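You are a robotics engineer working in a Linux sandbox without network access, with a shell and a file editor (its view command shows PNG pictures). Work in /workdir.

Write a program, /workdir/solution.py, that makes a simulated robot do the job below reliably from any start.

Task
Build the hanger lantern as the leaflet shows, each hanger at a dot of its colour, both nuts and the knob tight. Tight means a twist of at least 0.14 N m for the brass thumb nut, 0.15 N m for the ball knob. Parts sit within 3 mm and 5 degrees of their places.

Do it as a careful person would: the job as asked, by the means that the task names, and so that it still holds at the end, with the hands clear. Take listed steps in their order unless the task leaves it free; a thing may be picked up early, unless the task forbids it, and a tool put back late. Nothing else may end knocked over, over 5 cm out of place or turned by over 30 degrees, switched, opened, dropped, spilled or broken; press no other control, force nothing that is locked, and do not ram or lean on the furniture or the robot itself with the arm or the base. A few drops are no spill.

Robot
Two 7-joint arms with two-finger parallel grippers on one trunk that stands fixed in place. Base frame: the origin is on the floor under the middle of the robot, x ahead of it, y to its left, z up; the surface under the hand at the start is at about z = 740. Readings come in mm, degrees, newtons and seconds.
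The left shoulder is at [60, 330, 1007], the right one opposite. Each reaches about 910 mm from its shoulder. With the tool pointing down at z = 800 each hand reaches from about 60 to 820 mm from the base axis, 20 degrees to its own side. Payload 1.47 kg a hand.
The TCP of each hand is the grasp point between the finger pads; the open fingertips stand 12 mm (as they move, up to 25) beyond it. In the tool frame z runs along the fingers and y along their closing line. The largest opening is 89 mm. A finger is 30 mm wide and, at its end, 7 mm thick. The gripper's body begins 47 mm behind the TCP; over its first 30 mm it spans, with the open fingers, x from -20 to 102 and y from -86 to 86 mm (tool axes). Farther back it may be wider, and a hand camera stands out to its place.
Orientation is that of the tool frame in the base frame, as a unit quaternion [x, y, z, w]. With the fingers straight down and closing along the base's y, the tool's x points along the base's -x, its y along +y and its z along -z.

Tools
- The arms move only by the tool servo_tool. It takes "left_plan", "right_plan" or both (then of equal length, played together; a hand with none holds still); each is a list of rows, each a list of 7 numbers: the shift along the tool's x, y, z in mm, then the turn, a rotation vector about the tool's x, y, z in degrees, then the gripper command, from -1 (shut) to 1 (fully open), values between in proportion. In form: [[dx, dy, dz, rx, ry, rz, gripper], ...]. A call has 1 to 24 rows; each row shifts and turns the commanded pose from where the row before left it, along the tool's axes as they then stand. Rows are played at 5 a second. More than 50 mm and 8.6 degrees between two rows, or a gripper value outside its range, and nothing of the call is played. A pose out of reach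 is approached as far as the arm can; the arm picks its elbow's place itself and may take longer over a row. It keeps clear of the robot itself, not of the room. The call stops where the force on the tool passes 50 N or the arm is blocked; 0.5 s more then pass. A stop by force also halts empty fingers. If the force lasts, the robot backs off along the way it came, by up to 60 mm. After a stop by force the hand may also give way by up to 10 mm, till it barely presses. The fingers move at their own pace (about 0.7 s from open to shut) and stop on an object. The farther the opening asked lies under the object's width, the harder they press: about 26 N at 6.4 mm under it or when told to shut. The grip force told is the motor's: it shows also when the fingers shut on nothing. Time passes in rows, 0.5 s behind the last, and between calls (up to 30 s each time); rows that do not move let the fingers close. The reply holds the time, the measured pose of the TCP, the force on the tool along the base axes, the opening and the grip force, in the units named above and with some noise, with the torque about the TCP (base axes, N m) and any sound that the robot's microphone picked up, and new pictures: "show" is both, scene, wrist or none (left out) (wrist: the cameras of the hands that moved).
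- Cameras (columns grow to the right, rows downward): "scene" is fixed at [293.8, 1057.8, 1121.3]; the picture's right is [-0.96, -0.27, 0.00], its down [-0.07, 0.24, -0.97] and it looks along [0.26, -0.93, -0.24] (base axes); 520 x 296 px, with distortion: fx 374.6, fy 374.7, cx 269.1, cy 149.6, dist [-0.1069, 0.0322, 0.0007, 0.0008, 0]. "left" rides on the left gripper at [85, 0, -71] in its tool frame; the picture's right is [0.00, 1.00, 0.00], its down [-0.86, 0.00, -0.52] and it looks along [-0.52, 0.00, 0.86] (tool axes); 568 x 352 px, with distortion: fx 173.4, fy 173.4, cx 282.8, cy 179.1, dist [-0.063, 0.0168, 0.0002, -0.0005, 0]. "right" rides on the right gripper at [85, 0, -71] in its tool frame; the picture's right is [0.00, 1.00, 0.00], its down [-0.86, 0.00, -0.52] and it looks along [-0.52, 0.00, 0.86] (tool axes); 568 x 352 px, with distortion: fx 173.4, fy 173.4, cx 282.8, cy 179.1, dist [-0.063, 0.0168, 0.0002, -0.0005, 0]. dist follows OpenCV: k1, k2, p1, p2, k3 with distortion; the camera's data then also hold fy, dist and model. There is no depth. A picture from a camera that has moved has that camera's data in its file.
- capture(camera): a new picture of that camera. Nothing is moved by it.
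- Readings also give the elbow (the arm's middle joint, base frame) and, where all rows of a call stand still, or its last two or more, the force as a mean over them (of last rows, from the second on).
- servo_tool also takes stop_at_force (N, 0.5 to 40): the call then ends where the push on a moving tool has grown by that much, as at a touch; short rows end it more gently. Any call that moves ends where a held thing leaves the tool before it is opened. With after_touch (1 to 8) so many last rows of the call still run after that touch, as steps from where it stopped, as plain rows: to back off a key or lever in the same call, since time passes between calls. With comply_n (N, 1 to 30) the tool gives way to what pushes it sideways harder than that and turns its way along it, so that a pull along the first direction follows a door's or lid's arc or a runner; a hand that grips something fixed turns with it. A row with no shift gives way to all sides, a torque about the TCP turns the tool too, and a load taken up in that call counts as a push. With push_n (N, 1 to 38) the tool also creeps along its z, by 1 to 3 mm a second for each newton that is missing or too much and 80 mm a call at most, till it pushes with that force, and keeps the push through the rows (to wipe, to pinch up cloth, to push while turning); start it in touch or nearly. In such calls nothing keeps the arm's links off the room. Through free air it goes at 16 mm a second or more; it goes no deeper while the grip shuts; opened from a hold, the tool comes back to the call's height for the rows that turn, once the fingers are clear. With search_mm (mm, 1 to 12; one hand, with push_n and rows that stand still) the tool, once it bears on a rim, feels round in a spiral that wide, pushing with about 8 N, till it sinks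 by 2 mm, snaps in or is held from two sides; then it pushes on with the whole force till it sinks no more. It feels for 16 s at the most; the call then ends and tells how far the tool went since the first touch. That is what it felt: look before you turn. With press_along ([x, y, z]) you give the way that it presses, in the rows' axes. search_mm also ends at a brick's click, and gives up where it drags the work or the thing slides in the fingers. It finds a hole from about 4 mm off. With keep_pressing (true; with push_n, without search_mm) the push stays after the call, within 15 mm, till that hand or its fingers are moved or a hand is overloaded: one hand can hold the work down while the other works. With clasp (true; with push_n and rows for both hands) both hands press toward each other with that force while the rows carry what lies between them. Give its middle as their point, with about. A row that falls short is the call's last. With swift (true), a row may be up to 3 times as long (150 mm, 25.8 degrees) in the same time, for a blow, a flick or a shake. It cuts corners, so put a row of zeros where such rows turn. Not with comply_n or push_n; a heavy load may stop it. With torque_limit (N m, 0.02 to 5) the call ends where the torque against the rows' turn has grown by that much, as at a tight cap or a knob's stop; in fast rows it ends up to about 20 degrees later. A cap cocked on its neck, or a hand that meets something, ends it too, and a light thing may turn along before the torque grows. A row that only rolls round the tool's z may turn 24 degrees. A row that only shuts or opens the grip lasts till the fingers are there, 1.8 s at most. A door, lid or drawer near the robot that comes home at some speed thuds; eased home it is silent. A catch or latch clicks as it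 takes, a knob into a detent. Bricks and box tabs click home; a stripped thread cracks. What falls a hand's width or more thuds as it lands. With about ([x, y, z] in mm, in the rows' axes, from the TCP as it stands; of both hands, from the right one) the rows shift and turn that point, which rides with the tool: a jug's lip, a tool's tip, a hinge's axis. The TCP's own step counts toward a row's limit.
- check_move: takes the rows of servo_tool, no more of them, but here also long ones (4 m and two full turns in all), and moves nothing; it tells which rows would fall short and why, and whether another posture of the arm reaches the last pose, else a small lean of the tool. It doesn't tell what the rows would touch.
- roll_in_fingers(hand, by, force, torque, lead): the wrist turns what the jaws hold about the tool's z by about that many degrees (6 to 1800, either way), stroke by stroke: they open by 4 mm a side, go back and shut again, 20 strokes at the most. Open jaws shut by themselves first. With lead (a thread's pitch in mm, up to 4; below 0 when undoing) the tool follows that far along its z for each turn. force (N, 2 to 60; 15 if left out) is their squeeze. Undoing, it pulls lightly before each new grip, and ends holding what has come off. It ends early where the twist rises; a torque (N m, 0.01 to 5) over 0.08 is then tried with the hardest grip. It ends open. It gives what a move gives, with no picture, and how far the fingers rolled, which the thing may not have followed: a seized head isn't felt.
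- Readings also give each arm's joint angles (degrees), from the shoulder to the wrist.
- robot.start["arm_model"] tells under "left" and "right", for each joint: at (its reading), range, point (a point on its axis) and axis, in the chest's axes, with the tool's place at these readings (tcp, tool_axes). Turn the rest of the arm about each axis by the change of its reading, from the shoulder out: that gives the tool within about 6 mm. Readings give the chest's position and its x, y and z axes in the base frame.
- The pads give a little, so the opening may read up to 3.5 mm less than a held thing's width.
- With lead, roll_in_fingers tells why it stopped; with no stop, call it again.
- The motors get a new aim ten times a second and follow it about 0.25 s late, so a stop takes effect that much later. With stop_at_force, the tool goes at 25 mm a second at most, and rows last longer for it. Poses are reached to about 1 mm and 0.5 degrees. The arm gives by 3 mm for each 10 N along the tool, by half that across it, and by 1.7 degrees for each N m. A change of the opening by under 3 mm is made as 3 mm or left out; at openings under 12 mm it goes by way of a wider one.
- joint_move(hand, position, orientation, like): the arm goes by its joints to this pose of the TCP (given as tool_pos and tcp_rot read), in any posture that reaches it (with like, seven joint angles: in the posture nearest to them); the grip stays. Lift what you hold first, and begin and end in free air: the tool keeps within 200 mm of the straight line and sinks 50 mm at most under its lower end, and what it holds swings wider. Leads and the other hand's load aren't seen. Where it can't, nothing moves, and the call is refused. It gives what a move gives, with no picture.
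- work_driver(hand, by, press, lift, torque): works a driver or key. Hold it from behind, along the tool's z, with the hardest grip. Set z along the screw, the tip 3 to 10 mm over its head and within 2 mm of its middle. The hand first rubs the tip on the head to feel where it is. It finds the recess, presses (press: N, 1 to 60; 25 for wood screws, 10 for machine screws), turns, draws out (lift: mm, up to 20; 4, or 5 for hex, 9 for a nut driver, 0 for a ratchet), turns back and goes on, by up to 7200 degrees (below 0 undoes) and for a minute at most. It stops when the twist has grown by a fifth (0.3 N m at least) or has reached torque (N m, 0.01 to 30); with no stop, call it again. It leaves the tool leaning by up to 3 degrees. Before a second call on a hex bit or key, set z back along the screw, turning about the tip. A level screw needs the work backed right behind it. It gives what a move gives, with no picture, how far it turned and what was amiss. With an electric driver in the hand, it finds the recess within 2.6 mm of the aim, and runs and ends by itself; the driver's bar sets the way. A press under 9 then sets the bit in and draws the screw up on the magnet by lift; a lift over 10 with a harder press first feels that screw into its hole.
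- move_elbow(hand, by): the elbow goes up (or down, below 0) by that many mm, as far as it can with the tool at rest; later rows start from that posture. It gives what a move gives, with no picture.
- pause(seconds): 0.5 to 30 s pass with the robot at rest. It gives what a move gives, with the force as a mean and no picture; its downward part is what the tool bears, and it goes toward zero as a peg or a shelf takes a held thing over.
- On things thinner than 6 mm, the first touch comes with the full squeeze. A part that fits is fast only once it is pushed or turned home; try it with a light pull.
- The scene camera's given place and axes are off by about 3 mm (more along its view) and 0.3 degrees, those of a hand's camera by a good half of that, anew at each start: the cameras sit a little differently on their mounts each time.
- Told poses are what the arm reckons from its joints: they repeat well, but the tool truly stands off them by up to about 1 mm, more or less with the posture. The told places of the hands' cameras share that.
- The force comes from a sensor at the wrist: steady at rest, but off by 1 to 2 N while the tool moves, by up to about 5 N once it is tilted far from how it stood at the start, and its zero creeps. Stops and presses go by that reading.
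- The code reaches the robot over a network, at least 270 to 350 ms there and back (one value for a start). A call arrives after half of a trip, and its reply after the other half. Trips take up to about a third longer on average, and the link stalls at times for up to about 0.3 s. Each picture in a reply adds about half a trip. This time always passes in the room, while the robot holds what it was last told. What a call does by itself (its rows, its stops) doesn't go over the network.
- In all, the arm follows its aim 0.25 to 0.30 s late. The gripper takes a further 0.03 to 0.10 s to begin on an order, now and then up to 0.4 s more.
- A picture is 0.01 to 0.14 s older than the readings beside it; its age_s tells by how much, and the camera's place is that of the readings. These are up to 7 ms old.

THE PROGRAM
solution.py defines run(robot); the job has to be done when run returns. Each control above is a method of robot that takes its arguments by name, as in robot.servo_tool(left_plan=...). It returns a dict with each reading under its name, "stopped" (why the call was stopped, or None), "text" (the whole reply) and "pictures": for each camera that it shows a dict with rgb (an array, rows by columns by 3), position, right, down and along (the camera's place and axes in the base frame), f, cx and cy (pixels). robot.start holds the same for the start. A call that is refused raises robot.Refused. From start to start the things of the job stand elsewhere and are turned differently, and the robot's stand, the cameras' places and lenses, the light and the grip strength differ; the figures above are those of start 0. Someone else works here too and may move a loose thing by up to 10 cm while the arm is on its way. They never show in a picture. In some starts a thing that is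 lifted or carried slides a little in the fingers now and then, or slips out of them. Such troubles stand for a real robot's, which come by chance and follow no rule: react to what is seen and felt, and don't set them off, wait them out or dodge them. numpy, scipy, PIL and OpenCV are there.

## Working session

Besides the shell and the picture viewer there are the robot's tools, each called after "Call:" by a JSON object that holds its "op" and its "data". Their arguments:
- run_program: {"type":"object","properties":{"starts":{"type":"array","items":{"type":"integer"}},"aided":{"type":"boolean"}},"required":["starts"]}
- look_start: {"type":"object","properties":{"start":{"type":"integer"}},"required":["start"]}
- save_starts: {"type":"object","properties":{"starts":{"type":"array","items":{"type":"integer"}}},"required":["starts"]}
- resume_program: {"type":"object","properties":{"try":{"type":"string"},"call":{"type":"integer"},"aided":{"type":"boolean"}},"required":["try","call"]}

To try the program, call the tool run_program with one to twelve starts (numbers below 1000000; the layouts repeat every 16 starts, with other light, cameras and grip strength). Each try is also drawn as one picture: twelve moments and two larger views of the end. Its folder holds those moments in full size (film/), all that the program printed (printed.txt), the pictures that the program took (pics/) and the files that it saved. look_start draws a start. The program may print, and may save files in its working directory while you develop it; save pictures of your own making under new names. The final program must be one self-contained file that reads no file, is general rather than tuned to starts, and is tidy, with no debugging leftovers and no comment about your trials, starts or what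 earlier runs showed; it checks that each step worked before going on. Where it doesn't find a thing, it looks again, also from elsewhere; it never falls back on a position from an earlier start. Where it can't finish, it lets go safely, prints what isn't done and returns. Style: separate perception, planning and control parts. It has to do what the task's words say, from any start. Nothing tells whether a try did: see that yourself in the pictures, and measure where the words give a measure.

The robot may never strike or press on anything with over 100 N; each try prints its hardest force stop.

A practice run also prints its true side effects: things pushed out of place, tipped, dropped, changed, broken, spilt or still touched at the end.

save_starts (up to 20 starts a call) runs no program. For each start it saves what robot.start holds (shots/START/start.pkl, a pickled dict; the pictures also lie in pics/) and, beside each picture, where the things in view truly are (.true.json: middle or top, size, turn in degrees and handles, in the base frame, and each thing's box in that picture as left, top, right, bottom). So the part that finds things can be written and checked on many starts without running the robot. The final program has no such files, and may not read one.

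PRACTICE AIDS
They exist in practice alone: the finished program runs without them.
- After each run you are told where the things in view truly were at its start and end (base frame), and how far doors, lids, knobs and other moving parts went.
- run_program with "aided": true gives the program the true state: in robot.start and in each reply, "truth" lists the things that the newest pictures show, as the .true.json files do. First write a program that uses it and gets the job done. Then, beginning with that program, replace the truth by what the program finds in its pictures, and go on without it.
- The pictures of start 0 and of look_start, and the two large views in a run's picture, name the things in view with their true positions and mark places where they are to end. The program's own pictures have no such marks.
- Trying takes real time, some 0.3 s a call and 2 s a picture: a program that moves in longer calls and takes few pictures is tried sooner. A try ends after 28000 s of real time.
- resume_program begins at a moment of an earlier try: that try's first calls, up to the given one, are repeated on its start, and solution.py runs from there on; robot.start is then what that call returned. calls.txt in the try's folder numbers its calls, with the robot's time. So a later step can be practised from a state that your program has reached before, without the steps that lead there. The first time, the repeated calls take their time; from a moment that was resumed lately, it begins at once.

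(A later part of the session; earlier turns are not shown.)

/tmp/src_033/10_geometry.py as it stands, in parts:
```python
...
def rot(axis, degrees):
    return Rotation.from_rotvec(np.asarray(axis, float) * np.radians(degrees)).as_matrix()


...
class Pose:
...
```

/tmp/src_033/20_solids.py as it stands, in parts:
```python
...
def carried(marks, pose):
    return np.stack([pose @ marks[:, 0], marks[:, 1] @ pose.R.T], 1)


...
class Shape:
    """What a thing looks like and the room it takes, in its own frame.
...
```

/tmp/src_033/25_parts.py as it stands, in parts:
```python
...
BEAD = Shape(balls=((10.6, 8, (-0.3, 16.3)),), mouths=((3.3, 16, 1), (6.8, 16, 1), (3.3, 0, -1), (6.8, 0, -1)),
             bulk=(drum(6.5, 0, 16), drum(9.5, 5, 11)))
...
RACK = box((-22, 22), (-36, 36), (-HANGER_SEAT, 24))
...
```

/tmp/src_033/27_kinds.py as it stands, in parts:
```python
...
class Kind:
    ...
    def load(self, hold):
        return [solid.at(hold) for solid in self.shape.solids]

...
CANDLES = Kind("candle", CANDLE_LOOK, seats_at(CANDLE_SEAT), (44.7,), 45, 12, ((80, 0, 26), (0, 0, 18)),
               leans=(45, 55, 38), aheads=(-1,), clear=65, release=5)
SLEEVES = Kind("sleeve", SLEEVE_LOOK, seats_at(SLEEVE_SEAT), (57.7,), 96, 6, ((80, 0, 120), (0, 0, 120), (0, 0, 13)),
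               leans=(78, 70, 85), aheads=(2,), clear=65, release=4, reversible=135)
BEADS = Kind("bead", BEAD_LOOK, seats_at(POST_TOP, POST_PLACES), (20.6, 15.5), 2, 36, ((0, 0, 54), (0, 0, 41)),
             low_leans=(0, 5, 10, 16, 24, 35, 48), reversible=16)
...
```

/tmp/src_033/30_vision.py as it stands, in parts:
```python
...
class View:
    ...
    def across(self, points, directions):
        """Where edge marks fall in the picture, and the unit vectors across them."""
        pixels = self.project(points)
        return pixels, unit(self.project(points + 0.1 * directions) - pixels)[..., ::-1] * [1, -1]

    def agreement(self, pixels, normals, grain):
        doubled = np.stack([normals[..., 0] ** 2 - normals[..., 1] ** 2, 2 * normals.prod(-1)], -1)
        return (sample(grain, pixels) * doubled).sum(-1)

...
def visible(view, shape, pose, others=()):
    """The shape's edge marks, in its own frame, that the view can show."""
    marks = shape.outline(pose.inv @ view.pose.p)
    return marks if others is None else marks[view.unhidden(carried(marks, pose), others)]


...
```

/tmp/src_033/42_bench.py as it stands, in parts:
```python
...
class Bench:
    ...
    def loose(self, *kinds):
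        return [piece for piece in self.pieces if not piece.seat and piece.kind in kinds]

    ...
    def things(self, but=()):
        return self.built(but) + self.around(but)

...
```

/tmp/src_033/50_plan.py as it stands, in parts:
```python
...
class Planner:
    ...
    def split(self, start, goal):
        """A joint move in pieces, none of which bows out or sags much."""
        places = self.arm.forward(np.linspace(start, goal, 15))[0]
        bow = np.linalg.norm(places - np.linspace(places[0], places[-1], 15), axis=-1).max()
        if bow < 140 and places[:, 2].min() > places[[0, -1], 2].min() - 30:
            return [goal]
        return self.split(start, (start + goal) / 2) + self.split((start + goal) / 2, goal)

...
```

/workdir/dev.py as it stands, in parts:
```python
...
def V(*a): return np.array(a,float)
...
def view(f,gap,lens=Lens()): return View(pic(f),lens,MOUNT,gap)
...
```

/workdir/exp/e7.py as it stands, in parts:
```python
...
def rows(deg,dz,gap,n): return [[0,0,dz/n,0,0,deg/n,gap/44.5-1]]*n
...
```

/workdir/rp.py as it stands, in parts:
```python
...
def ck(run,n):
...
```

View /workdir/v/a.png

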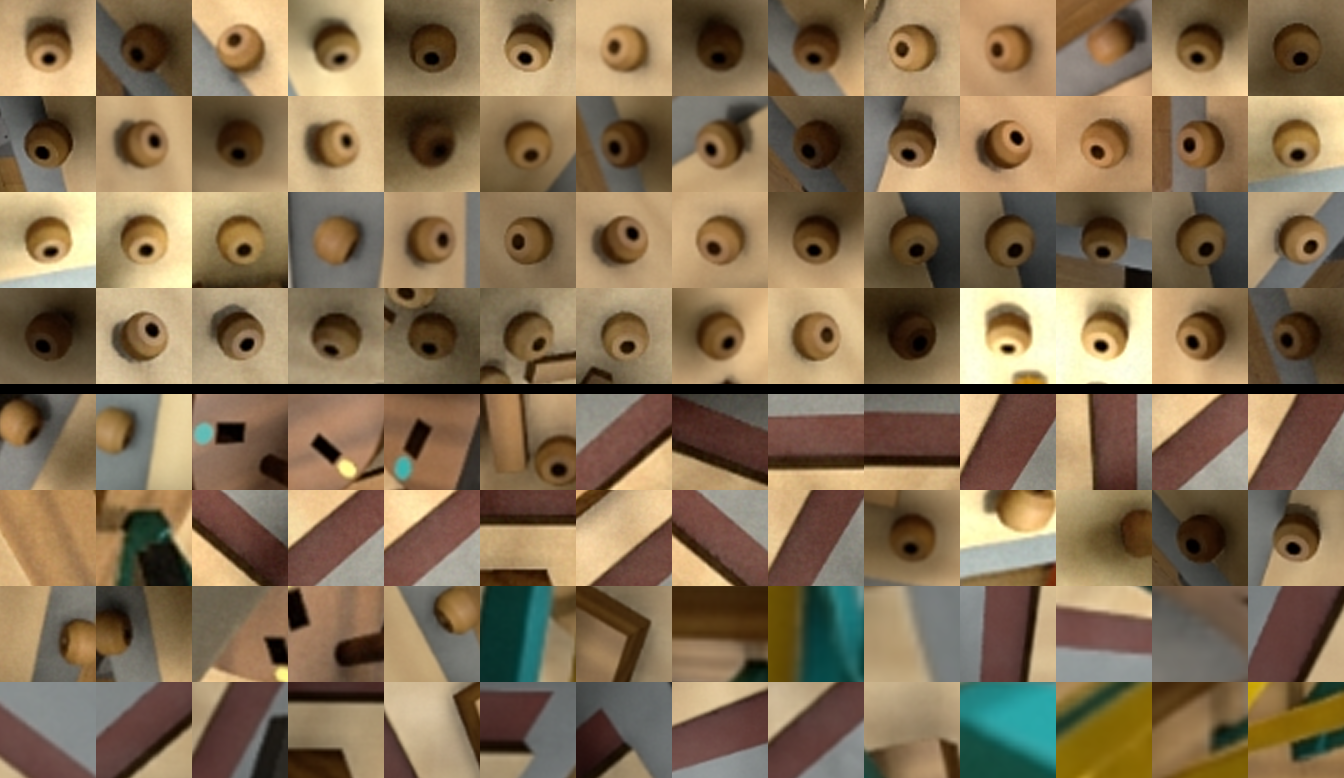

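```bash
cd /workdir; cat t62.py; cat rp.py; ls runs | tail -30; cat exp/trace.py
```

```text
from rp import *
D=pickle.load(open('/tmp/beads.pkl','rb'));J={};rows=[];ims={0:[],1:[]}
rng=np.random.default_rng(0)
for d in D:
    pose=Pose(V(*d['p']),rot(Z,d['yaw'])@rot(Y,d['tilt']));mid=pose@(8*Z)
    s=int(d['run'].split('start')[1])%16
    tb=d['beads']+[[852,120,750]]*(s==6)+[[359,284,750]]*(s in(5,8))
    true=min([np.linalg.norm(mid[:2]-b[:2]) for b in tb]+[99])<9
    if d['run'] not in J: J[d['run']]=ck(d['run'],d['ck'])
    j=J[d['run']];vs=[view(f,g,getattr(j,s_).lens) for f,s_,g in d['looks']]
    oth=j.bench.things([*j.bench.loose(BEADS,CANDLES,SLEEVES),RACK])
    per=[]
    for v in vs:
        toward=unit(v.pose.p-mid);face=Pose(mid,pointing(toward))
        def at(r): return face@np.array([r*heading(a) for a in range(0,360,15)])
        def col(P):
            px=v.project(P)[None];ok=(sample(v.free,px)[0]>.99)&~hidden(v.pose.p,P,[],0)
            return np.log(sample(v.rgb,px)[0]+8),ok
        (i,a),(o,b)=col(at(7.5)),col(at(13.5));ok=a&b
        if ok.sum()<12: continue
        per.append((i[ok],o[ok],np.linalg.norm(v.pose.p-mid)))
        if len(vs)==2 and len(ims[true])<60 and rng.random()<.45:
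            c=v.project(mid[None])[0];k=96/(44*173/np.linalg.norm(v.pose.p-mid))
            ims[true].append(cv2.warpAffine(v.rgb[...,::-1].astype(np.uint8),np.array([[k,0,48-k*c[0]],[0,k,48-k*c[1]]]),(96,96),flags=cv2.INTER_CUBIC))
    rows.append(dict(true=true,n=len(vs),score=d['score'],per=per,run=d['run'],mid=mid))
pickle.dump(rows,open('/tmp/beadrows.pkl','wb'))
def sheet(L): L=(L+[L[0]*0]*60)[:56];return np.vstack([np.hstack(L[i:i+14]) for i in range(0,56,14)])
cv2.imwrite('v/a.png',np.vstack([sheet(ims[1]),np.zeros((10,14*96,3),np.uint8),sheet(ims[0])]))
print(sum(r['true'] for r in rows),len(rows))
"replay helpers: ck(run,n) -> job; looks(run) -> {call: pic}"
from dev import *
import pickle,re
G=globals()
class Un(pickle.Unpickler):
    def find_class(s,m,n): return G[n] if n in G and m not in('numpy','builtins') and not m.startswith('numpy') else super().find_class(m,n)
    def persistent_load(s,k): return None if k=='ROBOT' else G[k[0]][k[1]] if isinstance(k,tuple) else G[k]
def ck(run,n):
    j=Un(open(f'/workdir/runs/{run}/ck_{n}.pkl','rb')).load()[1]
    if 'unseen' in j.bench.__dict__: del j.bench.unseen; j.bench.base_seen=True; j.bench.in_hand=[]
    if 'racks' in j.bench.__dict__:
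        j.bench.slots=[r.pose@RACK.pose.inv for r in j.bench.racks];j.scout.hands=j.hands;j.left.partner,j.right.partner=j.right,j.left
        for p in j.bench.loose(*HANGER_KINDS): p.sure=True
    j.bench.__dict__.setdefault("snags",[]);j.bench.setbacks=0
    for h in j.hands: h.planner.chance=np.random.default_rng(0)
    return j
def looks(run):
    c=[int(m) for m in re.findall(r'#(\d+) \d+s look ',open(f'/workdir/runs/{run}/log.txt').read())]
    f=sorted(glob.glob(f'/workdir/runs/{run}/pics/*.png'),key=lambda x:int(x.split('/')[-1].split('_')[0]))
    f=[x for x in f if not x.split('/')[-1].startswith('000')]
    return dict(zip(c,f[len(f)-len(c):]))
def ps(p): return f'{p.p} y{p.yaw:.1f} t{p.tilt:.1f}' if p else None
032_start67
032_start68
032_start70
032_start71
032_start72
032_start74
032_start75
032_start77
032_start78
032_start79
033_start68
033_start71
033_start80
033_start81
033_start82
033_start85
033_start86
033_start87
033_start88
033_start90
033_start94
033_start95
034_start70
034_start83
034_start84
034_start89
034_start91
034_start92
034_start93
034_start96


# ---------------------------------------------------------------- dev wrapper
import sys, pickle, time, traceback, os
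np.set_printoptions(precision=1, suppress=True, linewidth=220)
G = globals()
def names():
    d = {id(v): k for k, v in G.items() if isinstance(v, (type, Kind, Look, Shape, Solid)) and not k.startswith('_')}
    d.update({id(s): ('SOCKETS', i) for i, s in enumerate(SOCKETS)})
    return d
class Proxy:
    def __init__(s, robot): s.r, s.n, s.t, s.start, s.Refused, s.truth, s.last = robot, 0, 0, robot.start, robot.Refused, [], None
    def __getattr__(s, k):
        def f(**kw):
            try: r = getattr(s.r, k)(**kw)
            except s.Refused as e:
                print('  REFUSED', k, str(e)[:300]); raise
            s.n += 1; s.t = r.get('t', s.t); s.truth = r.get('truth', s.truth)
            if k != 'capture':
                s.last = r
                ex = [l for l in r['text'].split('\n') if not l.startswith(('t:', 'left_', 'right_', 'chest', 'left joints', 'right joints')) and "row's line" not in l and not l.startswith('truth')]
                if ex: print('  TEXT', s.n, *[e[:220] for e in ex])
            return r
        return f
class Pk(pickle.Pickler):
    def persistent_id(s, o): return 'ROBOT' if isinstance(o, Proxy) else s.nm.get(id(o))
class Un(pickle.Unpickler):
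    def persistent_load(s, k): return RB if k == 'ROBOT' else G[k[0]][k[1]] if isinstance(k, tuple) else G[k]
def save(job, name):
    with open(name, 'wb') as f:
        p = Pk(f); p.nm = names(); p.dump((RB.n, job))
def ps(p): return f'{p.p} y{p.yaw:.1f} t{p.tilt:.1f}' if p else None
def at(): return f'#{RB.n} {RB.t:.0f}s'
def tell(*nm, near=None):
    for t in RB.truth:
        if any(n in t['name'] for n in nm) and (near is None or np.linalg.norm(np.array(t['centre'][:2]) - near[:2]) < 60):
            print('       truth', t['name'], t['centre'], t['yaw'], t['tilt'], t['foot_top_z'])
def hook(owner, name, after=None, before=None):
    f = G[name] if owner is None else getattr(owner, name)
    def g(*a, **k):
        b = before(*a, **k) if before else None
        t = time.process_time(); r = f(*a, **k)
        if after: after(r, b, time.process_time() - t, *a, **k)
        return r
    if owner is None: G[name] = g
    else: setattr(owner, name, g)
def hs(h): return f'{h.side[0]} p{h.pose.p} e{h.pose.p - h.aim.p} F{h.force} Tz{h.torque[2]:.2f} gap{h.gap}'
hook(Hand, '_swing', lambda r, b, t, h, q, *a: print('  ', at(), 'jm', hs(h), 'q', h.q.round().astype(int).tolist()))
hook(Hand, 'play', lambda r, b, t, h, st, **k: print('  ', at(), f'{"TOUCH" if r else "play"}{len(st)}', hs(h)))
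hook(Hand, 'look', lambda r, b, t, h: print('  ', at(), 'look', h.side, 'off', r.tool.p - b.p), lambda h: h.aim)
def d_hold(r, b, t, view, kind, hold, others):
    r, slid = r
    if slid: print('     SLID')
    print('     hold', r.p, 'd', (r.p - hold.p).round(1), 'rot', rotvec(r.R @ hold.R.T), f'sup {support([view], kind.shape, view.tool @ r, others):.2f} world', ps(view.tool @ r))
    tell(kind.name, near=(view.tool @ r).p)
hook(None, 'track_hold', d_hold)
def d_lant(r, b, t, views, bench, held=(), turns=(0,)):
    print('     lantern', ps(r[0]), 'top', r[0] @ (240 * Z), 'play', r[1].p[:2], f'{r[1].yaw:.1f} sup {support(views, BASE, r[0], bench.things([BASE]) + list(held)):.2f}',
          *[f'{support(views, p.kind.shape, r[0] @ r[1] @ p.seat, bench.things([p]) + list(held)):.2f}' for p in bench.fitted(DISCS, LIDS)])
    if len(turns) > 1: tell('base')
hook(None, 'track_lantern', d_lant)
hook(None, 'dot_paints', lambda r, *a: print('  DOTS', r[:2]))
hook(None, 'calibrate', lambda r, b, t, *a: print('  CAL', r[0].seat.p, rotvec(r[0].seat.R).round(2).tolist(), ps(r[1])))
hook(None, 'search', lambda r, b, t, views, look, middle, span, count=1, others=(), allowed=None: print('  SEARCH', look.paint, len(look.lies), len(views), middle, span, f'{t:.1f}s', *[f'\n      {s:.2f} {ps(p)}' for s, p in r]))
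hook(None, 'search_fallen_hanger', lambda r, b, t, views, *a: print('  FALLEN', len(views), f'{t:.1f}s', *[f'{s:.2f} {ps(p)} mid {p @ [37.5, 0, 125]}' for s, p in r]))
hook(Scout, 'inspect', before=lambda s, p, *a: print(' -', at(), 'inspect', p.kind.name, ps(p.pose), p.stray), after=lambda r, b, t, s, p, *a: p.stray and tell(p.kind.name))
def d_meas(r, b, t, s, views, piece, *a):
    if not views: return print("     measure: no views")
    print('     measure', piece.kind.name, ps(r), 'd', r and r.p - piece.pose.p, f'like {likeness(views, piece.kind.look, r or piece.pose, s.bench.things([piece])):.2f}'); tell(piece.kind.name, near=piece.pose.p)
hook(Scout, 'measure', d_meas)
def desc(t): return f'az{azimuth_of(np.cross(Z, t.R[:, 1])):.0f} l{np.degrees(np.arctan2(t.R[2, 0], -t.R[2, 2])):.0f}'
hook(None, 'first_plan', lambda r, b, t, o: print('  PLAN', r[0].side, desc(r[1].way[1]), f'c{r[1].cost:.0f}', r[1].q.round().astype(int).tolist(), f'{t:.1f}s'))
hook(Job, 'sink', lambda r, b, t, *a: print(f'     HEIGHT {r:.1f}'))
hook(Hand, 'stroke', lambda r, b, t, h, st, *a, **k: print(f'     stroke {r} {wrap(st.yaw - h.pose.yaw):.0f} Tz{h.torque[2]:.2f} grip', RB.last[h.side + '_finger_force']))
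hook(Job, 'team_for', lambda r, b, t, *a: print('  TEAM', r[0].side, desc(r[1].way[1]), r[1].aim[1], f'c{r[1].cost:.0f} hold', desc(r[3].way[1]), f'c{r[3].cost:.0f} {t:.1f}s'))
for nm in ('add', 'tighten', 'turn_lantern', 'take', 'bring', 'lower', 'confirm', 'put_back', 'resettle'):
    hook(Job, nm, before=lambda j, *a, nm=nm: print('==' if nm in ('add', 'tighten') else ' -', at(), nm, *[x.name if isinstance(x, Kind) else x.kind.name if isinstance(x, Piece) else round(x) for x in a if isinstance(x, (Kind, Piece, float))]))
hook(Job, 'give_up', before=lambda j: print(traceback.format_exc()))
real_run, real_advance, real_survey, real_init = run, Job.advance, Job.survey, Job.__init__
def advance(job):
    save(job, f'ck_{RB.n}.pkl')
    if STOP and STOP(job): raise KeyboardInterrupt
    return real_advance(job)
Job.advance = advance
def run(robot):
    global RB
    RB = Proxy(robot); out = sys.stdout; sys.stdout = open('log.txt', 'w', buffering=1); t0 = time.time()
    if RESUME.endswith('pkl'):
        print('START KEYS', list(robot.start)[:4], robot.start.get('t'))
        n, old = Un(open(RESUME, 'rb')).load(); RB.n = n
        def init(job, robot):
            job.surveyed = True; job.__dict__.update(old.__dict__)
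            if 'unseen' in job.bench.__dict__: del job.bench.unseen; job.bench.base_seen=True; job.bench.in_hand=[]
            if 'racks' in job.bench.__dict__:
                job.bench.slots=[r.pose@RACK.pose.inv for r in job.bench.racks];job.scout.hands=job.hands;job.left.partner,job.right.partner=job.right,job.left
                for p in job.bench.loose(*HANGER_KINDS): p.sure=True
            job.bench.__dict__.setdefault("snags", []); job.bench.setbacks = 0
            for h in job.hands:
                h.planner.chance = np.random.default_rng(0)
                if f'{h.side}_tool_pos' in robot.start: h._read(robot.start)
                if not isinstance(h.planner.home, Plan): h.planner = Planner(h.planner.arm, job.bench)
        Job.__init__ = init
    try: real_run(RB)
    except KeyboardInterrupt: print('dev stop')
    except Exception: print(traceback.format_exc())
    print('END', at(), f'real {time.time() - t0:.0f}')
    sys.stdout = out
    print(*[l[:200] for l in open('log.txt').read().split('\n') if l[:1] not in ' =' or l.startswith('  File')][-8:], sep='\n')
```

```bash
cd /workdir; cat src/20_solids.py | sed -n 60,134p; cat src/25_parts.py; cat dev.py
```

```text
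def ring(radius, z, at=(0, 0), step=4.0):
    """Edge marks round a level circle. A mark is a point and the edge's direction there."""
    angles = np.linspace(0, 2 * np.pi, int(np.clip(2 * np.pi * radius / step, 10, 64)), endpoint=False)
    out = np.stack([np.cos(angles), np.sin(angles), 0 * angles], -1)
    return np.stack([radius * out + [*at, z], np.cross(Z, out)], 1)


def lines(*corners, step=4.0):
    """Edge marks along straight lines from corner to corner."""
    marks = []
    for a, b in zip(np.array(corners[:-1], float), np.array(corners[1:], float)):
        count = int(np.clip(np.linalg.norm(b - a) / step, 1, 10))
        marks += [(a + (b - a) * (i + 1) / (count + 1), unit(b - a)) for i in range(count)]
    return np.array(marks)


def carried(marks, pose):
    return np.stack([pose @ marks[:, 0], marks[:, 1] @ pose.R.T], 1)


@dataclass(frozen=True, eq=False)
class Shape:
    """What a thing looks like and the room it takes, in its own frame.

    Sharp edges are listed. The flanks of posts, the rims of balls (radius, height, from and to which height) and
    the mouths of a bore (radius, height, facing up or down) follow from where the eye is.
    """

    edges: tuple = ()
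    posts: tuple = ()
    balls: tuple = ()
    mouths: tuple = ()
    bulk: tuple = ()

    @property
    def solids(self):
        return [*self.posts, *self.bulk]

    @property
    def middle(self):
        return max(self.solids, key=lambda solid: solid.half[0]).pose.p

    def outline(self, eye):
        """The edge marks that the thing itself doesn't hide from the eye."""
        marks = list(self.edges)
        for post in self.posts:
            away = flat(eye - post.pose.p)
            share = post.half[0] / (np.linalg.norm(away) + 1e-9)
            for side in (-1, 1) if share < 0.7 else ():
                flank = post.pose.p + post.half[0] * heading(azimuth_of(away) + side * np.degrees(np.arccos(share)))
                marks.append(lines(flank - post.half[2] * Z, flank + post.half[2] * Z))
        for radius, z, (low, high) in self.balls:
            toward = unit(eye - z * Z)
            share = radius / np.linalg.norm(eye - z * Z)
            facing = Pose(z * Z + share * radius * toward, pointing(toward))
            rim = carried(ring(radius * np.sqrt(1 - share ** 2), 0, step=2.5), facing)
            marks.append(rim[(rim[:, 0, 2] > low) & (rim[:, 0, 2] < high)])
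        marks += [ring(radius, z, step=1.5) for radius, z, way in self.mouths if way * unit(eye - z * Z)[2] > 0.25]
        marks = np.concatenate(marks)
        return marks[~hidden(eye, marks[:, 0], self.solids, -0.4)]


def lowest(solids, pose):
    """The height of the solids' lowest point when they are carried to the pose."""
    return min(solid.at(pose).skin(4)[:, 2].min() for solid in solids)


def overlap(shape, pose, other):
    """How deep two things of this shape reach into each other at these poses."""
    skin = other.inv @ pose @ np.concatenate([solid.skin(8) for solid in shape.solids])
    return -min(solid.distance(skin).min() for solid in shape.solids)


def hidden(eye, points, solids, grown):
    return np.any([np.zeros(points.shape[:-1], bool)] + [solid.hides(eye, points, grown) for solid in solids], 0)


# ======================================================================================================
# The kit and the gripper. A part's origin is the middle of its underside.
# ======================================================================================================

STATIONS = 22.5 + 45 * np.arange(8)
POST_PLACES = (-46.0, 46.0)
BASE_TOP, POST_TOP, ROD_TIP = 28.0, 206.0, 242.0
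DISC_SEAT, DISC_TOP, HUB_TOP, STUD_TIP = 222.0, 8.6, 34.0, 66.0
HANGER_RADIUS, HANGER_SEAT, HANGER_LENGTH = 69.5, 4.0, 250.0
DOT_RADIUS = 82.1
CANDLE_SEAT, SLEEVE_SEAT, LID_SEAT, KNOB_SEAT = 16.0, 22.0, 244.0, 278.0
PITCH, THREAD_LEAD_IN = 1.0, 4.0


def round_about(marks):
    return np.concatenate([carried(marks, upright(0 * Z, angle)) for angle in STATIONS])


def hanger_shape():
    def mirrored(points):
        return points + [(x, HANGER_LENGTH - z) for x, z in points[::-1]]

    def on_faces(points):
        return [lines(*[(x, y, z) for x, z in points], step=8) for y in (-4.8, 4.8)]

    def strut(a, b):
        a, b = np.insert(a, 1, 0.0), np.insert(b, 1, 0.0)
        return Solid(Pose((a + b) / 2, pointing(unit(b - a))), np.array([5, 4.8, np.linalg.norm(b - a) / 2]))

    edges = on_faces(mirrored([(7.7, 6), (7.7, 24), (46.2, 87.5), (58, 101), (73.5, 112), (81, 119.5), (82.8, 124.9)]))
    edges += on_faces(mirrored([(-0.3, 35), (54, 124.9)]))
    bulk = [box((54, 73), (-4.8, 4.8), (112, 138)), box((73, 82.5), (-4.8, 4.8), (120, 130))]
    for end, inward in ((0, 1), (HANGER_LENGTH, -1)):
        edges += on_faces([(-7.7, end + 6 * inward), (-7.7, end + 31 * inward)])
        edges.append(lines(*[(5.3 * x, 4.7 * y, end + 0.3 * inward)
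                             for x, y in ((-1, -1), (1, -1), (1, 1), (-1, 1), (-1, -1))], step=2))
        bulk += [box((-7.7, 7.7), (-4.8, 4.8), (end + inward, end + 32 * inward)),
                 strut((3.8, end + 29 * inward), (59.0, end + 120 * inward))]
    return Shape(tuple(edges), (drum(3.3, 32, 218, at=(-4.5, 0)),), bulk=tuple(bulk))


BASE = Shape(
    (ring(89, BASE_TOP), ring(30.1, BASE_TOP), round_about(ring(4.8, BASE_TOP, at=(DOT_RADIUS, 0))),
     round_about(lines(*[(x, y, BASE_TOP) for x, y in ((75, -5.3), (59.6, -5.3), (59.6, 5.3), (75, 5.3))])),
     *[ring(5.9, POST_TOP, at=(0, y)) for y in POST_PLACES], *[ring(1.8, ROD_TIP, at=(0, y)) for y in POST_PLACES]),
    (*[drum(5.9, BASE_TOP, POST_TOP, at=(0, y)) for y in POST_PLACES],
     *[drum(2.6, POST_TOP, ROD_TIP - 1, at=(0, y)) for y in POST_PLACES]),
    bulk=(drum(89, 0, BASE_TOP),))
CANDLE = Shape((ring(22.3, 100), ring(19, 100), ring(22.3, 0)), (drum(22.3, 0, 100),), bulk=(drum(4, 100, 114),))
SLEEVE = Shape((ring(29.1, 135), ring(26.7, 135), ring(29.1, 0)), (drum(29.1, 0, 135),))
BEAD = Shape(balls=((10.6, 8, (-0.3, 16.3)),), mouths=((3.3, 16, 1), (6.8, 16, 1), (3.3, 0, -1), (6.8, 0, -1)),
             bulk=(drum(6.5, 0, 16), drum(9.5, 5, 11)))
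NUT = Shape((ring(9.15, 12, step=2.5), ring(9.9, 3.8, step=2.5), ring(7.1, 0, step=1.5)), (drum(9.9, 3.8, 11.2),),
            mouths=((3.2, 12, 1), (3.2, 0, -1)), bulk=(drum(7.1, 0, 3.8),))
DISC = Shape(
    (round_about(lines(*[(x, y, DISC_TOP) for x, y in (
        (70.1, -29), (74.5, -7.3), (70.5, -5.6), (58.5, -5.6), (58.5, 5.6), (70.5, 5.6), (74.5, 7.3), (70.1, 29))],
        step=6)), ring(12, HUB_TOP), ring(12, DISC_TOP), ring(1.9, STUD_TIP)),
    (drum(12, DISC_TOP, HUB_TOP), drum(2.6, HUB_TOP, STUD_TIP - 1)), bulk=(drum(75, 0, DISC_TOP),))
DISC_HOLES = Shape(tuple(ring(3.5, DISC_TOP, at=(0, y)) for y in POST_PLACES), bulk=DISC.posts)
HANGER = hanger_shape()
HANGER_SPINE = np.concatenate([lines((0, 0, end), (0, 0, 28 + 0.776 * end), (68, 0, 125), step=14) for end in (0, 250)]
                              + [lines((-4.5, 0, 32), (-4.5, 0, 218))])[:, 0]
HANGER_LIMBS = np.concatenate([lines((-4.5, 0, 45), (-4.5, 0, 205), step=30)] + [
    lines((3.8, 0, 125 + 96 * way), (59, 0, 125 + 5 * way), step=25) for way in (-1, 1)])
LID = Shape((ring(79.5, 13.6), ring(67.6, 13.6), ring(83.7, 0.4), ring(15.3, 33), ring(3.1, 33)),
            (drum(15.3, 15, 33),), bulk=(drum(79, 2, 13.6), drum(83.5, 0, 1)))
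KNOB = Shape((ring(7.4, 0.3, step=2.5),), (drum(7.4, 0, 7),), ((13.7, 19, (9, 40)),), ((3.2, 0, -1),),
             (drum(6, 7, 31), drum(11, 11, 27)))

# What stands round the jig, in the frame of the base as it is found.
TABLE_LEVEL = -9.0
JIG = [box((91, 106.5), (-53.5, 53.5), (0, 16)).at(upright(0 * Z, yaw)) for yaw in (0, 90, 180, 270)]
RAILS = [box((x - 6, x + 6), (268, 430), (0, 8)) for x in (-135, -65)]
RACK = box((-22, 22), (-36, 36), (-HANGER_SEAT, 24))
TABLE = box((-225, 700), (-700, 900), (-70, TABLE_LEVEL))
BOARD = box((-190, 160), (-450, 440), (TABLE_LEVEL, 0))
LEAFLET = box((0, 170), (110, 550), (0, 340)).at(Pose(np.array([215, 0, TABLE_LEVEL]), rot(Y, 30)))
SHELF_FRONT = -595.0
SHELVES = box((-900, -200), (-1200, SHELF_FRONT), (-700, 1200))
WHOLE_AREA = box((-450, 350), (-600, 600), (0, 258))
PARTS_AREA, RACKS_AREA = box((-250, 210), (30, 540), (0, 140)), box((-210, 110), (-440, -190), (0, 258))

# A hand's camera in the tool frame.
MOUNT = Pose(np.array([85.05, 0, -70.3]), rot(Y, -31.16) @ rot(Z, 90))
FULLY_OPEN = 89.0


def fingertip(gap):
    """How far the fingertips stand beyond the TCP."""
    return np.sqrt(55 ** 2 - (gap / 2 - 9) ** 2) - 30.0


def gripper(gap):
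    """The gripper in the tool frame: fingers first, the camera's housing last."""
    tip, inner = fingertip(gap), gap / 2
    solids = []
    for side in (-1, 1):
        solids += [box((-15.5, 15.5), side * (inner + np.array([0, 7.3])), (tip - 42, tip)),
                   box((-8, 8), side * (inner + np.array([7, 14.3])), (tip - 42, tip - 11)),
                   box((-12, 12), side * (inner + np.array([5, 24])), (tip - 60, tip - 38)),
                   box((-12, 12), (side * 10, side * (52 + 0.38 * gap)), (-70, tip - 55))]
    return solids + [box((-20, 38), (-52, 52), (-150, -47)), box((-55, -20), (-17, 17), (-117, -80)),
                     box((-38, 38), (-38, 38), (-170, -90)), box((38, 90), (-13, 13), (-130, -85)),
                     box((72, 102), (-13, 13), (-95, -62))]


def finger_shape(side, opened):
    """The edges of one finger that a hand's camera sees. The origin is the middle of the pad's end."""
    strokes = [((15.65, 2.5, -1.9), (15.65, 6.3, -1.9)), ((15.65, 6.85, -3), (15.65, 6.85, -14)),
               ((7.6, 9, -11), (7.6, 13, -11)), ((7.6, 13.85, -12), (7.6, 13.85, -29))]
    if opened:
        strokes += [((13, 0, -0.3), (-13, 0, -0.3)), ((-15.65, 0, -5), (-15.65, 0, -35))]
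    return Shape(tuple(lines(*np.array(stroke) * [1, side, 1], step=1.5) for stroke in strokes))
import glob,json,sys,time
for f in sorted(glob.glob('/workdir/src/*.py')): exec(compile(open(f).read(),f,'exec'))
from data import *
np.set_printoptions(precision=2,suppress=True,linewidth=200)
a=np.radians(31.16)
MOUNT0=Pose(np.array([85.05,0,-70.3]),np.array([[0,1,0],[-np.cos(a),0,-np.sin(a)],[-np.sin(a),0,np.cos(a)]]).T)
def V(*a): return np.array(a,float)
def pic(f):
    f=f.replace('.png','');d=json.load(open(f+'.json'));d['rgb']=cv2.imread(f+'.png')[:,:,::-1].copy();return d
def view(f,gap,lens=Lens()): return View(pic(f),lens,MOUNT,gap)
def draw(items,out='v/a.png',size=480,cols=3,pad=10):
    "items: (view,[(shape,pose,others)])"
    ims=[]
    for v,things in items:
        uv=np.concatenate([v.project(p@visible(v,s,p,o)[:,0]) for s,p,o in things])
        if not len(uv): continue
        lo=np.maximum(uv.min(0)-pad,0).astype(int);hi=np.minimum(uv.max(0)+pad,v.rgb.shape[1::-1]).astype(int)
        k=size/max(hi-lo);im=cv2.resize(v.rgb[lo[1]:hi[1],lo[0]:hi[0],::-1].astype(np.uint8),None,fx=k,fy=k,interpolation=cv2.INTER_CUBIC)
        for p in np.clip(uv,-999,999): cv2.circle(im,tuple(((p-lo+.5)*k).astype(int)),1,(255,0,255),-1)
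        ims.append(cv2.copyMakeBorder(im,0,size+2-im.shape[0],0,size+2-im.shape[1],0))
    cols=min(cols,len(ims))
    while len(ims)%cols:ims.append(ims[0]*0)
    cv2.imwrite(out,np.vstack([np.hstack(ims[i:i+cols]) for i in range(0,len(ims),cols)]))
import pickle
def lens_of(s,i=0): return Lens(Pose(*pickle.load(open('/workdir/seat.pkl','rb'))[s,i]))
def survey_views(s): return [view(f,0,lens_of(s)) for f in lefts(s)[2:]]
def v0(run,n,gap,side='left'): return view(f'/workdir/runs/{run:03d}_start0/pics/{n:03d}_{side}',gap,lens_of(0,side=='right'))
def dimfit(make,D,cases,reaches=(3,2.5,2,1.5,1.5,1.2),sig=1.):
    "cases: [views,pose,doubt,others]"
    K=list(D);D=dict(D);xs=[np.zeros(6) for c in cases]
    for it,reach in enumerate(reaches):
        H=np.eye(len(K))/sig**2;b=np.zeros(len(K));back=[];rs=[]
        shapes=[make(D)]+[make({**D,k:D[k]+1e-4}) for k in K]
        for (vs,p0,doubt,oth),x in zip(cases,xs):
            doubt=np.array(doubt,float);p=nudged(p0,x*doubt);R=[];W=[];A=[];G=[]
            for v in vs:
                eye=p.inv@v.pose.p;m=shapes[0].outline(eye);k=v.unhidden(carried(m,p),oth)
                if not k.any(): continue
                f,n,w=v.snap(carried(m[k],p),reach);res=lambda q,pts:((v.project(q@pts)-f)*n).sum(1)
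                r=res(p,m[k,0]);R.append(r);W.append(w/(1+(r/(.2*reach))**2)/.4**2)
                A.append(np.array([(res(nudged(p0,(x+1e-4*e)*doubt),m[k,0])-r)/1e-4 for e in np.eye(6)]).T)
                g=[]
                for s in shapes[1:]:
                    mm=s.outline(eye);g.append((res(p,mm[k,0])-r)/1e-4 if len(mm)==len(m) else 0*r)
                G.append(np.array(g).T)
            r,w,A,G=map(np.concatenate,(R,W,A,G));G[np.abs(G)>50]=0
            N=np.linalg.inv(A.T@(A*w[:,None])+np.eye(6));AG=A.T@(G*w[:,None]);ar=A.T@(w*r)+x
            H+=G.T@(G*w[:,None])-AG.T@N@AG;b+=G.T@(w*r)-AG.T@N@ar;back.append((N,AG,ar));rs.append(np.median(np.abs(r[w>1])))
        dd=-np.linalg.solve(H,b)*(it>0)
        xs=[x-N@(ar+AG@dd) for x,(N,AG,ar) in zip(xs,back)];D={k:D[k]+e for k,e in zip(K,dd)}
    print({k:(round(float(v),2),round(float(s),2)) for (k,v),s in zip(D.items(),np.sqrt(np.diag(np.linalg.inv(H))))},'res',np.round(np.median(rs),2))
    return make(D),[nudged(c[1],x*np.array(c[2])) for c,x in zip(cases,xs)]
def true_poses(s,name):
    return [upright(V(*t['centre'][:2],t['foot_top_z'][0]),t['yaw']) for t in truth(s) if name in t['name'] and t['tilt']<3]
```

```bash
cd /workdir; cat > t63.py <<'E'
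from rp import *
D=pickle.load(open('/tmp/beads.pkl','rb'));J={};rows=[]
RIM=Shape(balls=((10.5,8,(-20,40)),))
for d in D:
    pose=Pose(V(*d['p']),rot(Z,d['yaw'])@rot(Y,d['tilt']));mid=pose@(8*Z)
    s=int(d['run'].split('start')[1])%16
    tb=d['beads']+[[852,120,750]]*(s==6)+[[359,284,750]]*(s in(5,8))
    dist=min([np.linalg.norm(mid[:2]-b[:2]) for b in tb]+[99])
    if d['run'] not in J: J[d['run']]=ck(d['run'],d['ck'])
    j=J[d['run']];vs=[view(f,g,getattr(j,s_).lens) for f,s_,g in d['looks']]
    oth=j.bench.things([*j.bench.loose(BEADS,CANDLES,SLEEVES),RACK])
    per=[]
    for v in vs:
        q=[]
        for sh in (BEAD,RIM):
            m=carried(visible(v,sh,pose,oth),pose)
            if len(m):
                px,n=v.across(m[None,:,0],m[None,:,1]);a=v.agreement(px,n,v.grain)[0];q.append((n[0],a))
            else: q.append(None)
        per.append((q,np.linalg.norm(v.pose.p-mid)))
    rows.append(dict(dist=dist,n=len(vs),score=d['score'],per=per,run=d['run'],mid=mid,looks=d['looks']))
pickle.dump(rows,open('/tmp/beadrows2.pkl','wb'))
print(len(rows))
E
time python t63.py
cat > t64.py <<'E'
import pickle,numpy as np
np.set_printoptions(precision=2,suppress=True,linewidth=200)
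R=pickle.load(open('/tmp/beadrows2.pkl','rb'))
def even(r,k,nc=4):
    tot=np.zeros(2);out=[];w=[]
    for q,d in r['per']:
        if q[k] is None: continue
        n,a=q[k];ang=np.degrees(np.arctan2(n[:,1],n[:,0]))
        v=[a[np.abs((ang-c+90)%180-90)<90/nc].sum()/((np.abs((ang-c+90)%180-90)<90/nc).sum()+1) for c in range(0,180,15)]
        out.append(min(v));w.append(len(a))
    return np.average(out,weights=w) if out else 0
for k in (0,1):
  for nc in (3,4):
    for n in (1,2,4):
        T=np.array([even(r,k,nc) for r in R if r['dist']<6 and r['n']==n]);F=np.array([even(r,k,nc) for r in R if r['dist']>25 and r['n']==n])
        print(k,nc,n,len(T),len(F),'T',np.percentile(T,[0,3,10,50]) if len(T) else '','F',np.percentile(F,[50,80,90,97,100]) if len(F) else '')
for n in (1,2,4):
    T=np.array([r['score'] for r in R if r['dist']<6 and r['n']==n]);F=np.array([r['score'] for r in R if r['dist']>25 and r['n']==n])
    print('score',n,'T',np.percentile(T,[0,3,10,50]) if len(T) else '','F',np.percentile(F,[50,80,90,97,100]) if len(F) else '')
E
python t64.py
```

```text
427
0 3 1 8 80 T [-0.03 -0.02 -0.01  0.34] F [-0.03  0.    0.16  0.22  0.32]
0 3 2 101 142 T [-0.22 -0.13 -0.04  0.45] F [-0.05  0.    0.    0.29  0.5 ]
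0 3 4 56 8 T [-0.36 -0.13 -0.06  0.31] F [0.08 0.29 0.38 0.41 0.42]
0 4 1 8 80 T [-0.03 -0.02 -0.01  0.32] F [-0.07  0.    0.12  0.23  0.28]
0 4 2 101 142 T [-0.25 -0.14 -0.05  0.42] F [-0.05  0.    0.    0.27  0.48]
0 4 4 56 8 T [-0.39 -0.14 -0.07  0.28] F [0.02 0.28 0.36 0.4  0.41]
1 3 1 8 80 T [-0.04 -0.03 -0.01  0.31] F [-0.06  0.    0.03  0.09  0.16]
1 3 2 101 142 T [-0.25 -0.12 -0.07  0.45] F [-0.07  0.    0.    0.14  0.56]
1 3 4 56 8 T [-0.37 -0.08  0.05  0.4 ] F [0.26 0.45 0.49 0.55 0.58]
1 4 1 8 80 T [-0.04 -0.03 -0.01  0.32] F [-0.08  0.    0.    0.04  0.16]
1 4 2 101 142 T [-0.27 -0.16 -0.08  0.42] F [-0.09  0.    0.    0.05  0.5 ]
1 4 4 56 8 T [-0.42 -0.11  0.01  0.36] F [0.22 0.42 0.46 0.52 0.54]
score 1 T [0.36 0.36 0.37 0.42] F [0.33 0.37 0.39 0.41 0.41]
score 2 T [0.32 0.35 0.43 0.51] F [0.34 0.36 0.37 0.42 0.57]
score 4 T [0.35 0.35 0.38 0.42] F [0.38 0.44 0.46 0.47 0.47]
real	0m34.862s
user	0m35.074s
sys	0m0.994s
```

```bash
cd /workdir; cat >> t64.py <<'E'
print()
def sup(r):
    a=np.concatenate([q[0][1] for q,d in r['per'] if q[0] is not None] or [np.zeros(0)]);return a.sum()/(len(a)+12)
ok=[r for r in R if abs(sup(r)-r['score'])<0.08 or sup(r)>r['score']]
print(len(ok),len(R))
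from collections import Counter
print(Counter(r['run'] for r in R if not(abs(sup(r)-r['score'])<0.08 or sup(r)>r['score'])).most_common(12))
for k in (0,1):
  for nc in (3,4):
    for n in (1,2,4):
        T=np.array([even(r,k,nc) for r in ok if r['dist']<6 and r['n']==n]);F=np.array([even(r,k,nc) for r in ok if r['dist']>25 and r['n']==n])
        print(k,nc,n,len(T),len(F),'T',np.percentile(T,[0,3,10,50]) if len(T) else '','F',np.percentile(F,[50,80,90,97,100]) if len(F) else '')
for r in ok:
    if r['dist']>25 and even(r,0,3)>.12: print('F',r['run'],r['n'],r['mid'],r['score'],round(even(r,0,3),2),round(even(r,1,3),2))
    if r['dist']<6 and even(r,0,3)<.2: print('T',r['run'],r['n'],r['mid'],r['score'],round(even(r,0,3),2),round(even(r,1,3),2))
E
python t64.py | tail -n +16
```

```text
202 427
[('034_start70', 102), ('034_start84', 35), ('032_start71', 23), ('033_start85', 8), ('034_start96', 5), ('034_start83', 4), ('034_start89', 4), ('034_start91', 4), ('034_start92', 4), ('034_start93', 4), ('030_start54', 3), ('033_start68', 3)]
0 3 1 6 25 T [0.   0.05 0.17 0.35] F [0.   0.19 0.22 0.3  0.32]
0 3 2 85 40 T [0.09 0.24 0.37 0.46] F [-0.    0.15  0.31  0.49  0.5 ]
0 3 4 42 4 T [-0.07  0.07  0.19  0.33] F [0.26 0.38 0.4  0.41 0.42]
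0 4 1 6 25 T [0.   0.05 0.15 0.35] F [0.   0.17 0.23 0.27 0.28]
0 4 2 85 40 T [0.12 0.22 0.34 0.44] F [-0.    0.12  0.29  0.45  0.48]
0 4 4 42 4 T [-0.07  0.07  0.15  0.31] F [0.2  0.37 0.39 0.4  0.41]
1 3 1 6 25 T [0.25 0.26 0.27 0.34] F [-0.    0.04  0.07  0.13  0.16]
1 3 2 85 40 T [0.23 0.3  0.36 0.47] F [-0.03  0.02  0.16  0.51  0.56]
1 3 4 42 4 T [0.23 0.23 0.27 0.43] F [0.36 0.5  0.54 0.57 0.58]
1 4 1 6 25 T [0.19 0.21 0.25 0.34] F [-0.07 -0.    0.04  0.08  0.16]
1 4 2 85 40 T [0.2  0.27 0.34 0.44] F [-0.05  0.02  0.07  0.46  0.5 ]
1 4 4 42 4 T [0.17 0.19 0.22 0.4 ] F [0.35 0.47 0.51 0.53 0.54]
F 030_start53 2 [450.3 122.9 758.1] 0.44 0.35 0.25
T 031_start56 4 [358.4 282.5 747.8] 0.37 0.19 0.23
T 031_start59 4 [477.92 184.79 752.9 ] 0.44 -0.07 0.28
T 031_start63 4 [450.38 118.59 751.7 ] 0.36 0.07 0.24
T 032_start66 4 [435.97 166.8  750.7 ] 0.47 0.09 0.23
T 032_start67 4 [380.22 245.99 754.1 ] 0.42 0.16 0.39
F 032_start71 2 [593.76 169.78 791.1 ] 0.32 0.15 -0.06
F 032_start71 2 [504.8 115.3 781.9] 0.31 0.13 0.02
T 032_start71 1 [447.38 155.05 764.1 ] 0.46 0.0 0.34
F 032_start71 1 [593.58  42.64 786.6 ] 0.39 0.23 0.0
T 032_start75 2 [480.66 187.61 754.6 ] 0.35 0.09 0.26
F 032_start78 4 [412.8 360.7 757. ] 0.4 0.36 0.45
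F 032_start78 2 [413.  360.8 757.2] 0.51 0.46 0.5
T 032_start79 4 [451.04 116.15 754.1 ] 0.46 0.19 0.43
F 033_start81 4 [356.3 168.7 757.4] 0.47 0.42 0.58
F 033_start81 2 [356.3 168.7 757.6] 0.56 0.49 0.51
F 033_start82 2 [436.7 164.1 757.1] 0.57 0.5 0.56
F 033_start85 4 [771.73 518.91 763.1 ] 0.33 0.16 0.24
F 034_start70 2 [ 494.9  -493.52  743.2 ] 0.35 0.15 -0.06
F 034_start84 1 [605.33  79.71 786.1 ] 0.38 0.29 0.11
F 034_start84 1 [726.93  81.08 784.7 ] 0.33 0.19 -0.06
F 034_start84 1 [691.63  44.78 784.9 ] 0.41 0.19 0.01
F 034_start84 1 [643.8  165.72 784.4 ] 0.39 0.18 0.16
F 034_start84 1 [730.22  79.81 784.8 ] 0.39 0.32 0.04
F 034_start84 1 [644.28 165.49 783.9 ] 0.36 0.22 -0.13
F 034_start84 1 [639.68  42.87 785.4 ] 0.32 0.16 -0.07
F 034_start84 2 [699.36  40.48 788.  ] 0.38 0.3 0.06
F 034_start84 2 [ 640.4 -104.8  754.4] 0.37 0.21 0.15
F 034_start84 2 [ 519.43 -272.09  756.5 ] 0.31 0.26 0.05
F 034_start84 1 [736.5  65.7 782.1] 0.33 0.21 0.03
F 034_start84 2 [726.08  60.76 783.4 ] 0.31 0.14 0.07
```

```bash
cd /workdir; for r in 034_start70 034_start84 034_start83; do ls runs/$r/pics/*.png | wc -l; ls runs/$r/pics/*.png | sort -t/ -k4 -n | head -16 | xargs -n1 basename | tr '\n' ' '; echo; ls runs/$r | grep ck_ | sort -t_ -k2 -n | head -3 | tr '\n' ' '; grep -n -m 14 'look ' runs/$r/log.txt | cut -c1-40 | tr '\n' ' '; echo; done; sed -n '1,/== /p' runs/034_start84/log.txt | grep -A5 SEARCH | grep -v 'jm\|play\|look' | cut -c1-150; cat data.py
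```

```text
389
000_left.png 000_right.png 000_scene.png 002_left.png 006_left.png 009_left.png 013_left.png 015_left.png 018_left.png 020_left.png 025_right.png 028_right.png 032_right.png 034_right.png 041_left.png 044_left.png 
ck_0.pkl ck_30.pkl ck_53.pkl 2:   #2 2s look left off [ 0.2 -0.1  0.2 7:   #5 7s look left off [0.4 1.3 0.3] 10:   #8 12s look left off [-0.2  0.2  0 15:   #11 17s look left off [-0.2  0.4   17:   #13 20s look left off [ 0.6 -1.5   19:   #15 22s look left off [ 0.9 -1.4   21:   #17 24s look left off [ 0.5 -1.4 - 40:   #21 51s look right off [ 0.4 -0.1  42:   #23 54s look right off [ 0.6  0.1  45:   #26 58s look right off [-0.  -0.3  47:   #28 61s look right off [ 0.1  0.3  65:   #33 75s look left off [-0.4  0.4   67:   #35 78s look left off [-0.2  0.6   73:   #38 89s look left off [0.3 0.2 0.2 
158
000_left.png 000_right.png 000_scene.png 002_left.png 006_left.png 008_left.png 012_left.png 014_left.png 017_left.png 019_left.png 026_right.png 029_right.png 032_right.png 035_right.png 042_left.png 044_left.png 
ck_0.pkl ck_30.pkl ck_53.pkl 2:   #2 2s look left off [-0.1 -0.4  0.6 7:   #5 7s look left off [-0.   0.2  0.2 9:   #7 10s look left off [-0.5  0.5 -0. 14:   #10 14s look left off [ 0.5 -0.    16:   #12 17s look left off [-0.2  0.5   18:   #14 19s look left off [ 0.5 -0.1   20:   #16 21s look left off [-0.2 -0.4 - 40:   #21 51s look right off [-0.9 -0.9  42:   #23 54s look right off [-0.6 -0.4  45:   #26 58s look right off [-0.3  0.2  47:   #28 64s look right off [-0.9 -0.4  65:   #33 79s look left off [ 0.5  0.4 - 67:   #35 81s look left off [0.3 0.5 0.6 74:   #39 91s look left off [-0.4 -0.5   
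120
000_left.png 000_right.png 000_scene.png 002_left.png 006_left.png 009_left.png 012_left.png 015_left.png 017_left.png 020_left.png 024_right.png 027_right.png 031_right.png 033_right.png 040_left.png 042_left.png 
ck_0.pkl ck_28.pkl ck_50.pkl 2:   #2 3s look left off [-0.1  0.2  0.4 7:   #5 8s look left off [-0.8 -0.   0.5 9:   #7 14s look left off [-0.1  0.  -0. 14:   #10 18s look left off [-0.3  0.1   16:   #12 21s look left off [ 0.  -0.1   18:   #14 24s look left off [-0.5  0.8   20:   #16 26s look left off [-0.6  0.1   39:   #19 52s look right off [ 0.1 -0.3  41:   #21 55s look right off [-0.5 -1.1  44:   #24 60s look right off [ 0.1 -0.4  46:   #26 64s look right off [ 0.2 -0.6  63:   #31 80s look left off [-0.2 -0.1   65:   #33 83s look left off [-0.5  0.5   71:   #36 94s look left off [-0.2  0.5   
  SEARCH wood 36 1 [580.  40. 749.] (220, 220) 0.7s 
      0.53 [665.2 105.4 747.4] y179.7 t0.0
--
  SEARCH pale 1 4 [657.6 354.6 747.3] (250, 320) 1.5s 
      0.53 [818.3 297.6 747. ] y-0.0 t0.0
  SEARCH cream 1 4 [657.6 354.6 747.3] (250, 320) 1.4s 
      0.54 [517.1 335.6 747.4] y-0.0 t0.0
  SEARCH pale 1 4 [657.6 354.6 747.3] (250, 320) 1.4s 
      0.54 [742.  452.1 747.6] y-0.0 t0.6
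  SEARCH wood 28 4 [657.6 354.6 747.3] (250, 320) 2.6s 
      0.57 [566.8 452.1 756.6] y-0.1 t0.3
  SEARCH teal 1 4 [657.6 354.6 747.3] (250, 320) 0.9s 
      0.57 [697.1 268.1 747.9] y-0.0 t0.0
  SEARCH brass 1 4 [657.6 354.6 747.3] (250, 320) 1.3s 
      0.50 [562.6 253.3 748.2] y0.0 t0.0 
      0.49 [636.5 313.2 747.6] y-0.0 t0.0
  SEARCH wood 20 4 [657.6 354.6 747.3] (250, 320) 7.2s 
      0.56 [495.8 205.9 756. ] y124.1 t90.0 
      0.30 [848.  144.3 747.8] y61.9 t90.0
--
  SEARCH yellow 1 4 [ 605.  -205.1  747.3] (170, 140) 2.0s 
      0.47 [ 512.4 -120.7  752.7] y0.3 t1.1 
      0.42 [ 652.5 -230.4  752.4] y-0.9 t1.3 
      0.39 [ 513.6 -230.1  751.6] y-1.1 t0.9 
      0.36 [ 651.4 -120.3  752.5] y-0.6 t1.5
  SEARCH teal 1 4 [ 605.  -205.1  747.3] (170, 140) 2.9s 
      0.48 [ 511.5 -284.9  752. ] y-0.1 t1.4 
      0.48 [ 652.6 -285.6  751.8] y0.5 t1.1 
      0.44 [ 653.2 -176.2  752. ] y-0.5 t1.1 
      0.44 [ 512.9 -174.9  751.7] y1.2 t0.4
import glob,json
STARTS=(1,2,4,5,6,7,8,10,11,13,14,15)
def truth(s):
    T={}
    for f in glob.glob(f'/workdir/shots/{s}/pics/*.true.json'):
        for t in json.load(open(f))['things']: T[(t['name'],tuple(t['centre']))]=t
    return list(T.values())
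def lefts(s): return sorted(glob.glob(f'/workdir/runs/012_start{s}/pics/*_left.png'))
def rights(s): return sorted(glob.glob(f'/workdir/runs/012_start{s}/pics/*_right.png'))
def base(s):
    h=[t['centre'] for t in truth(s) if 'hanger' in t['name']]
    return min(c[0] for c in h)+114,max(c[1] for c in h)+224
```

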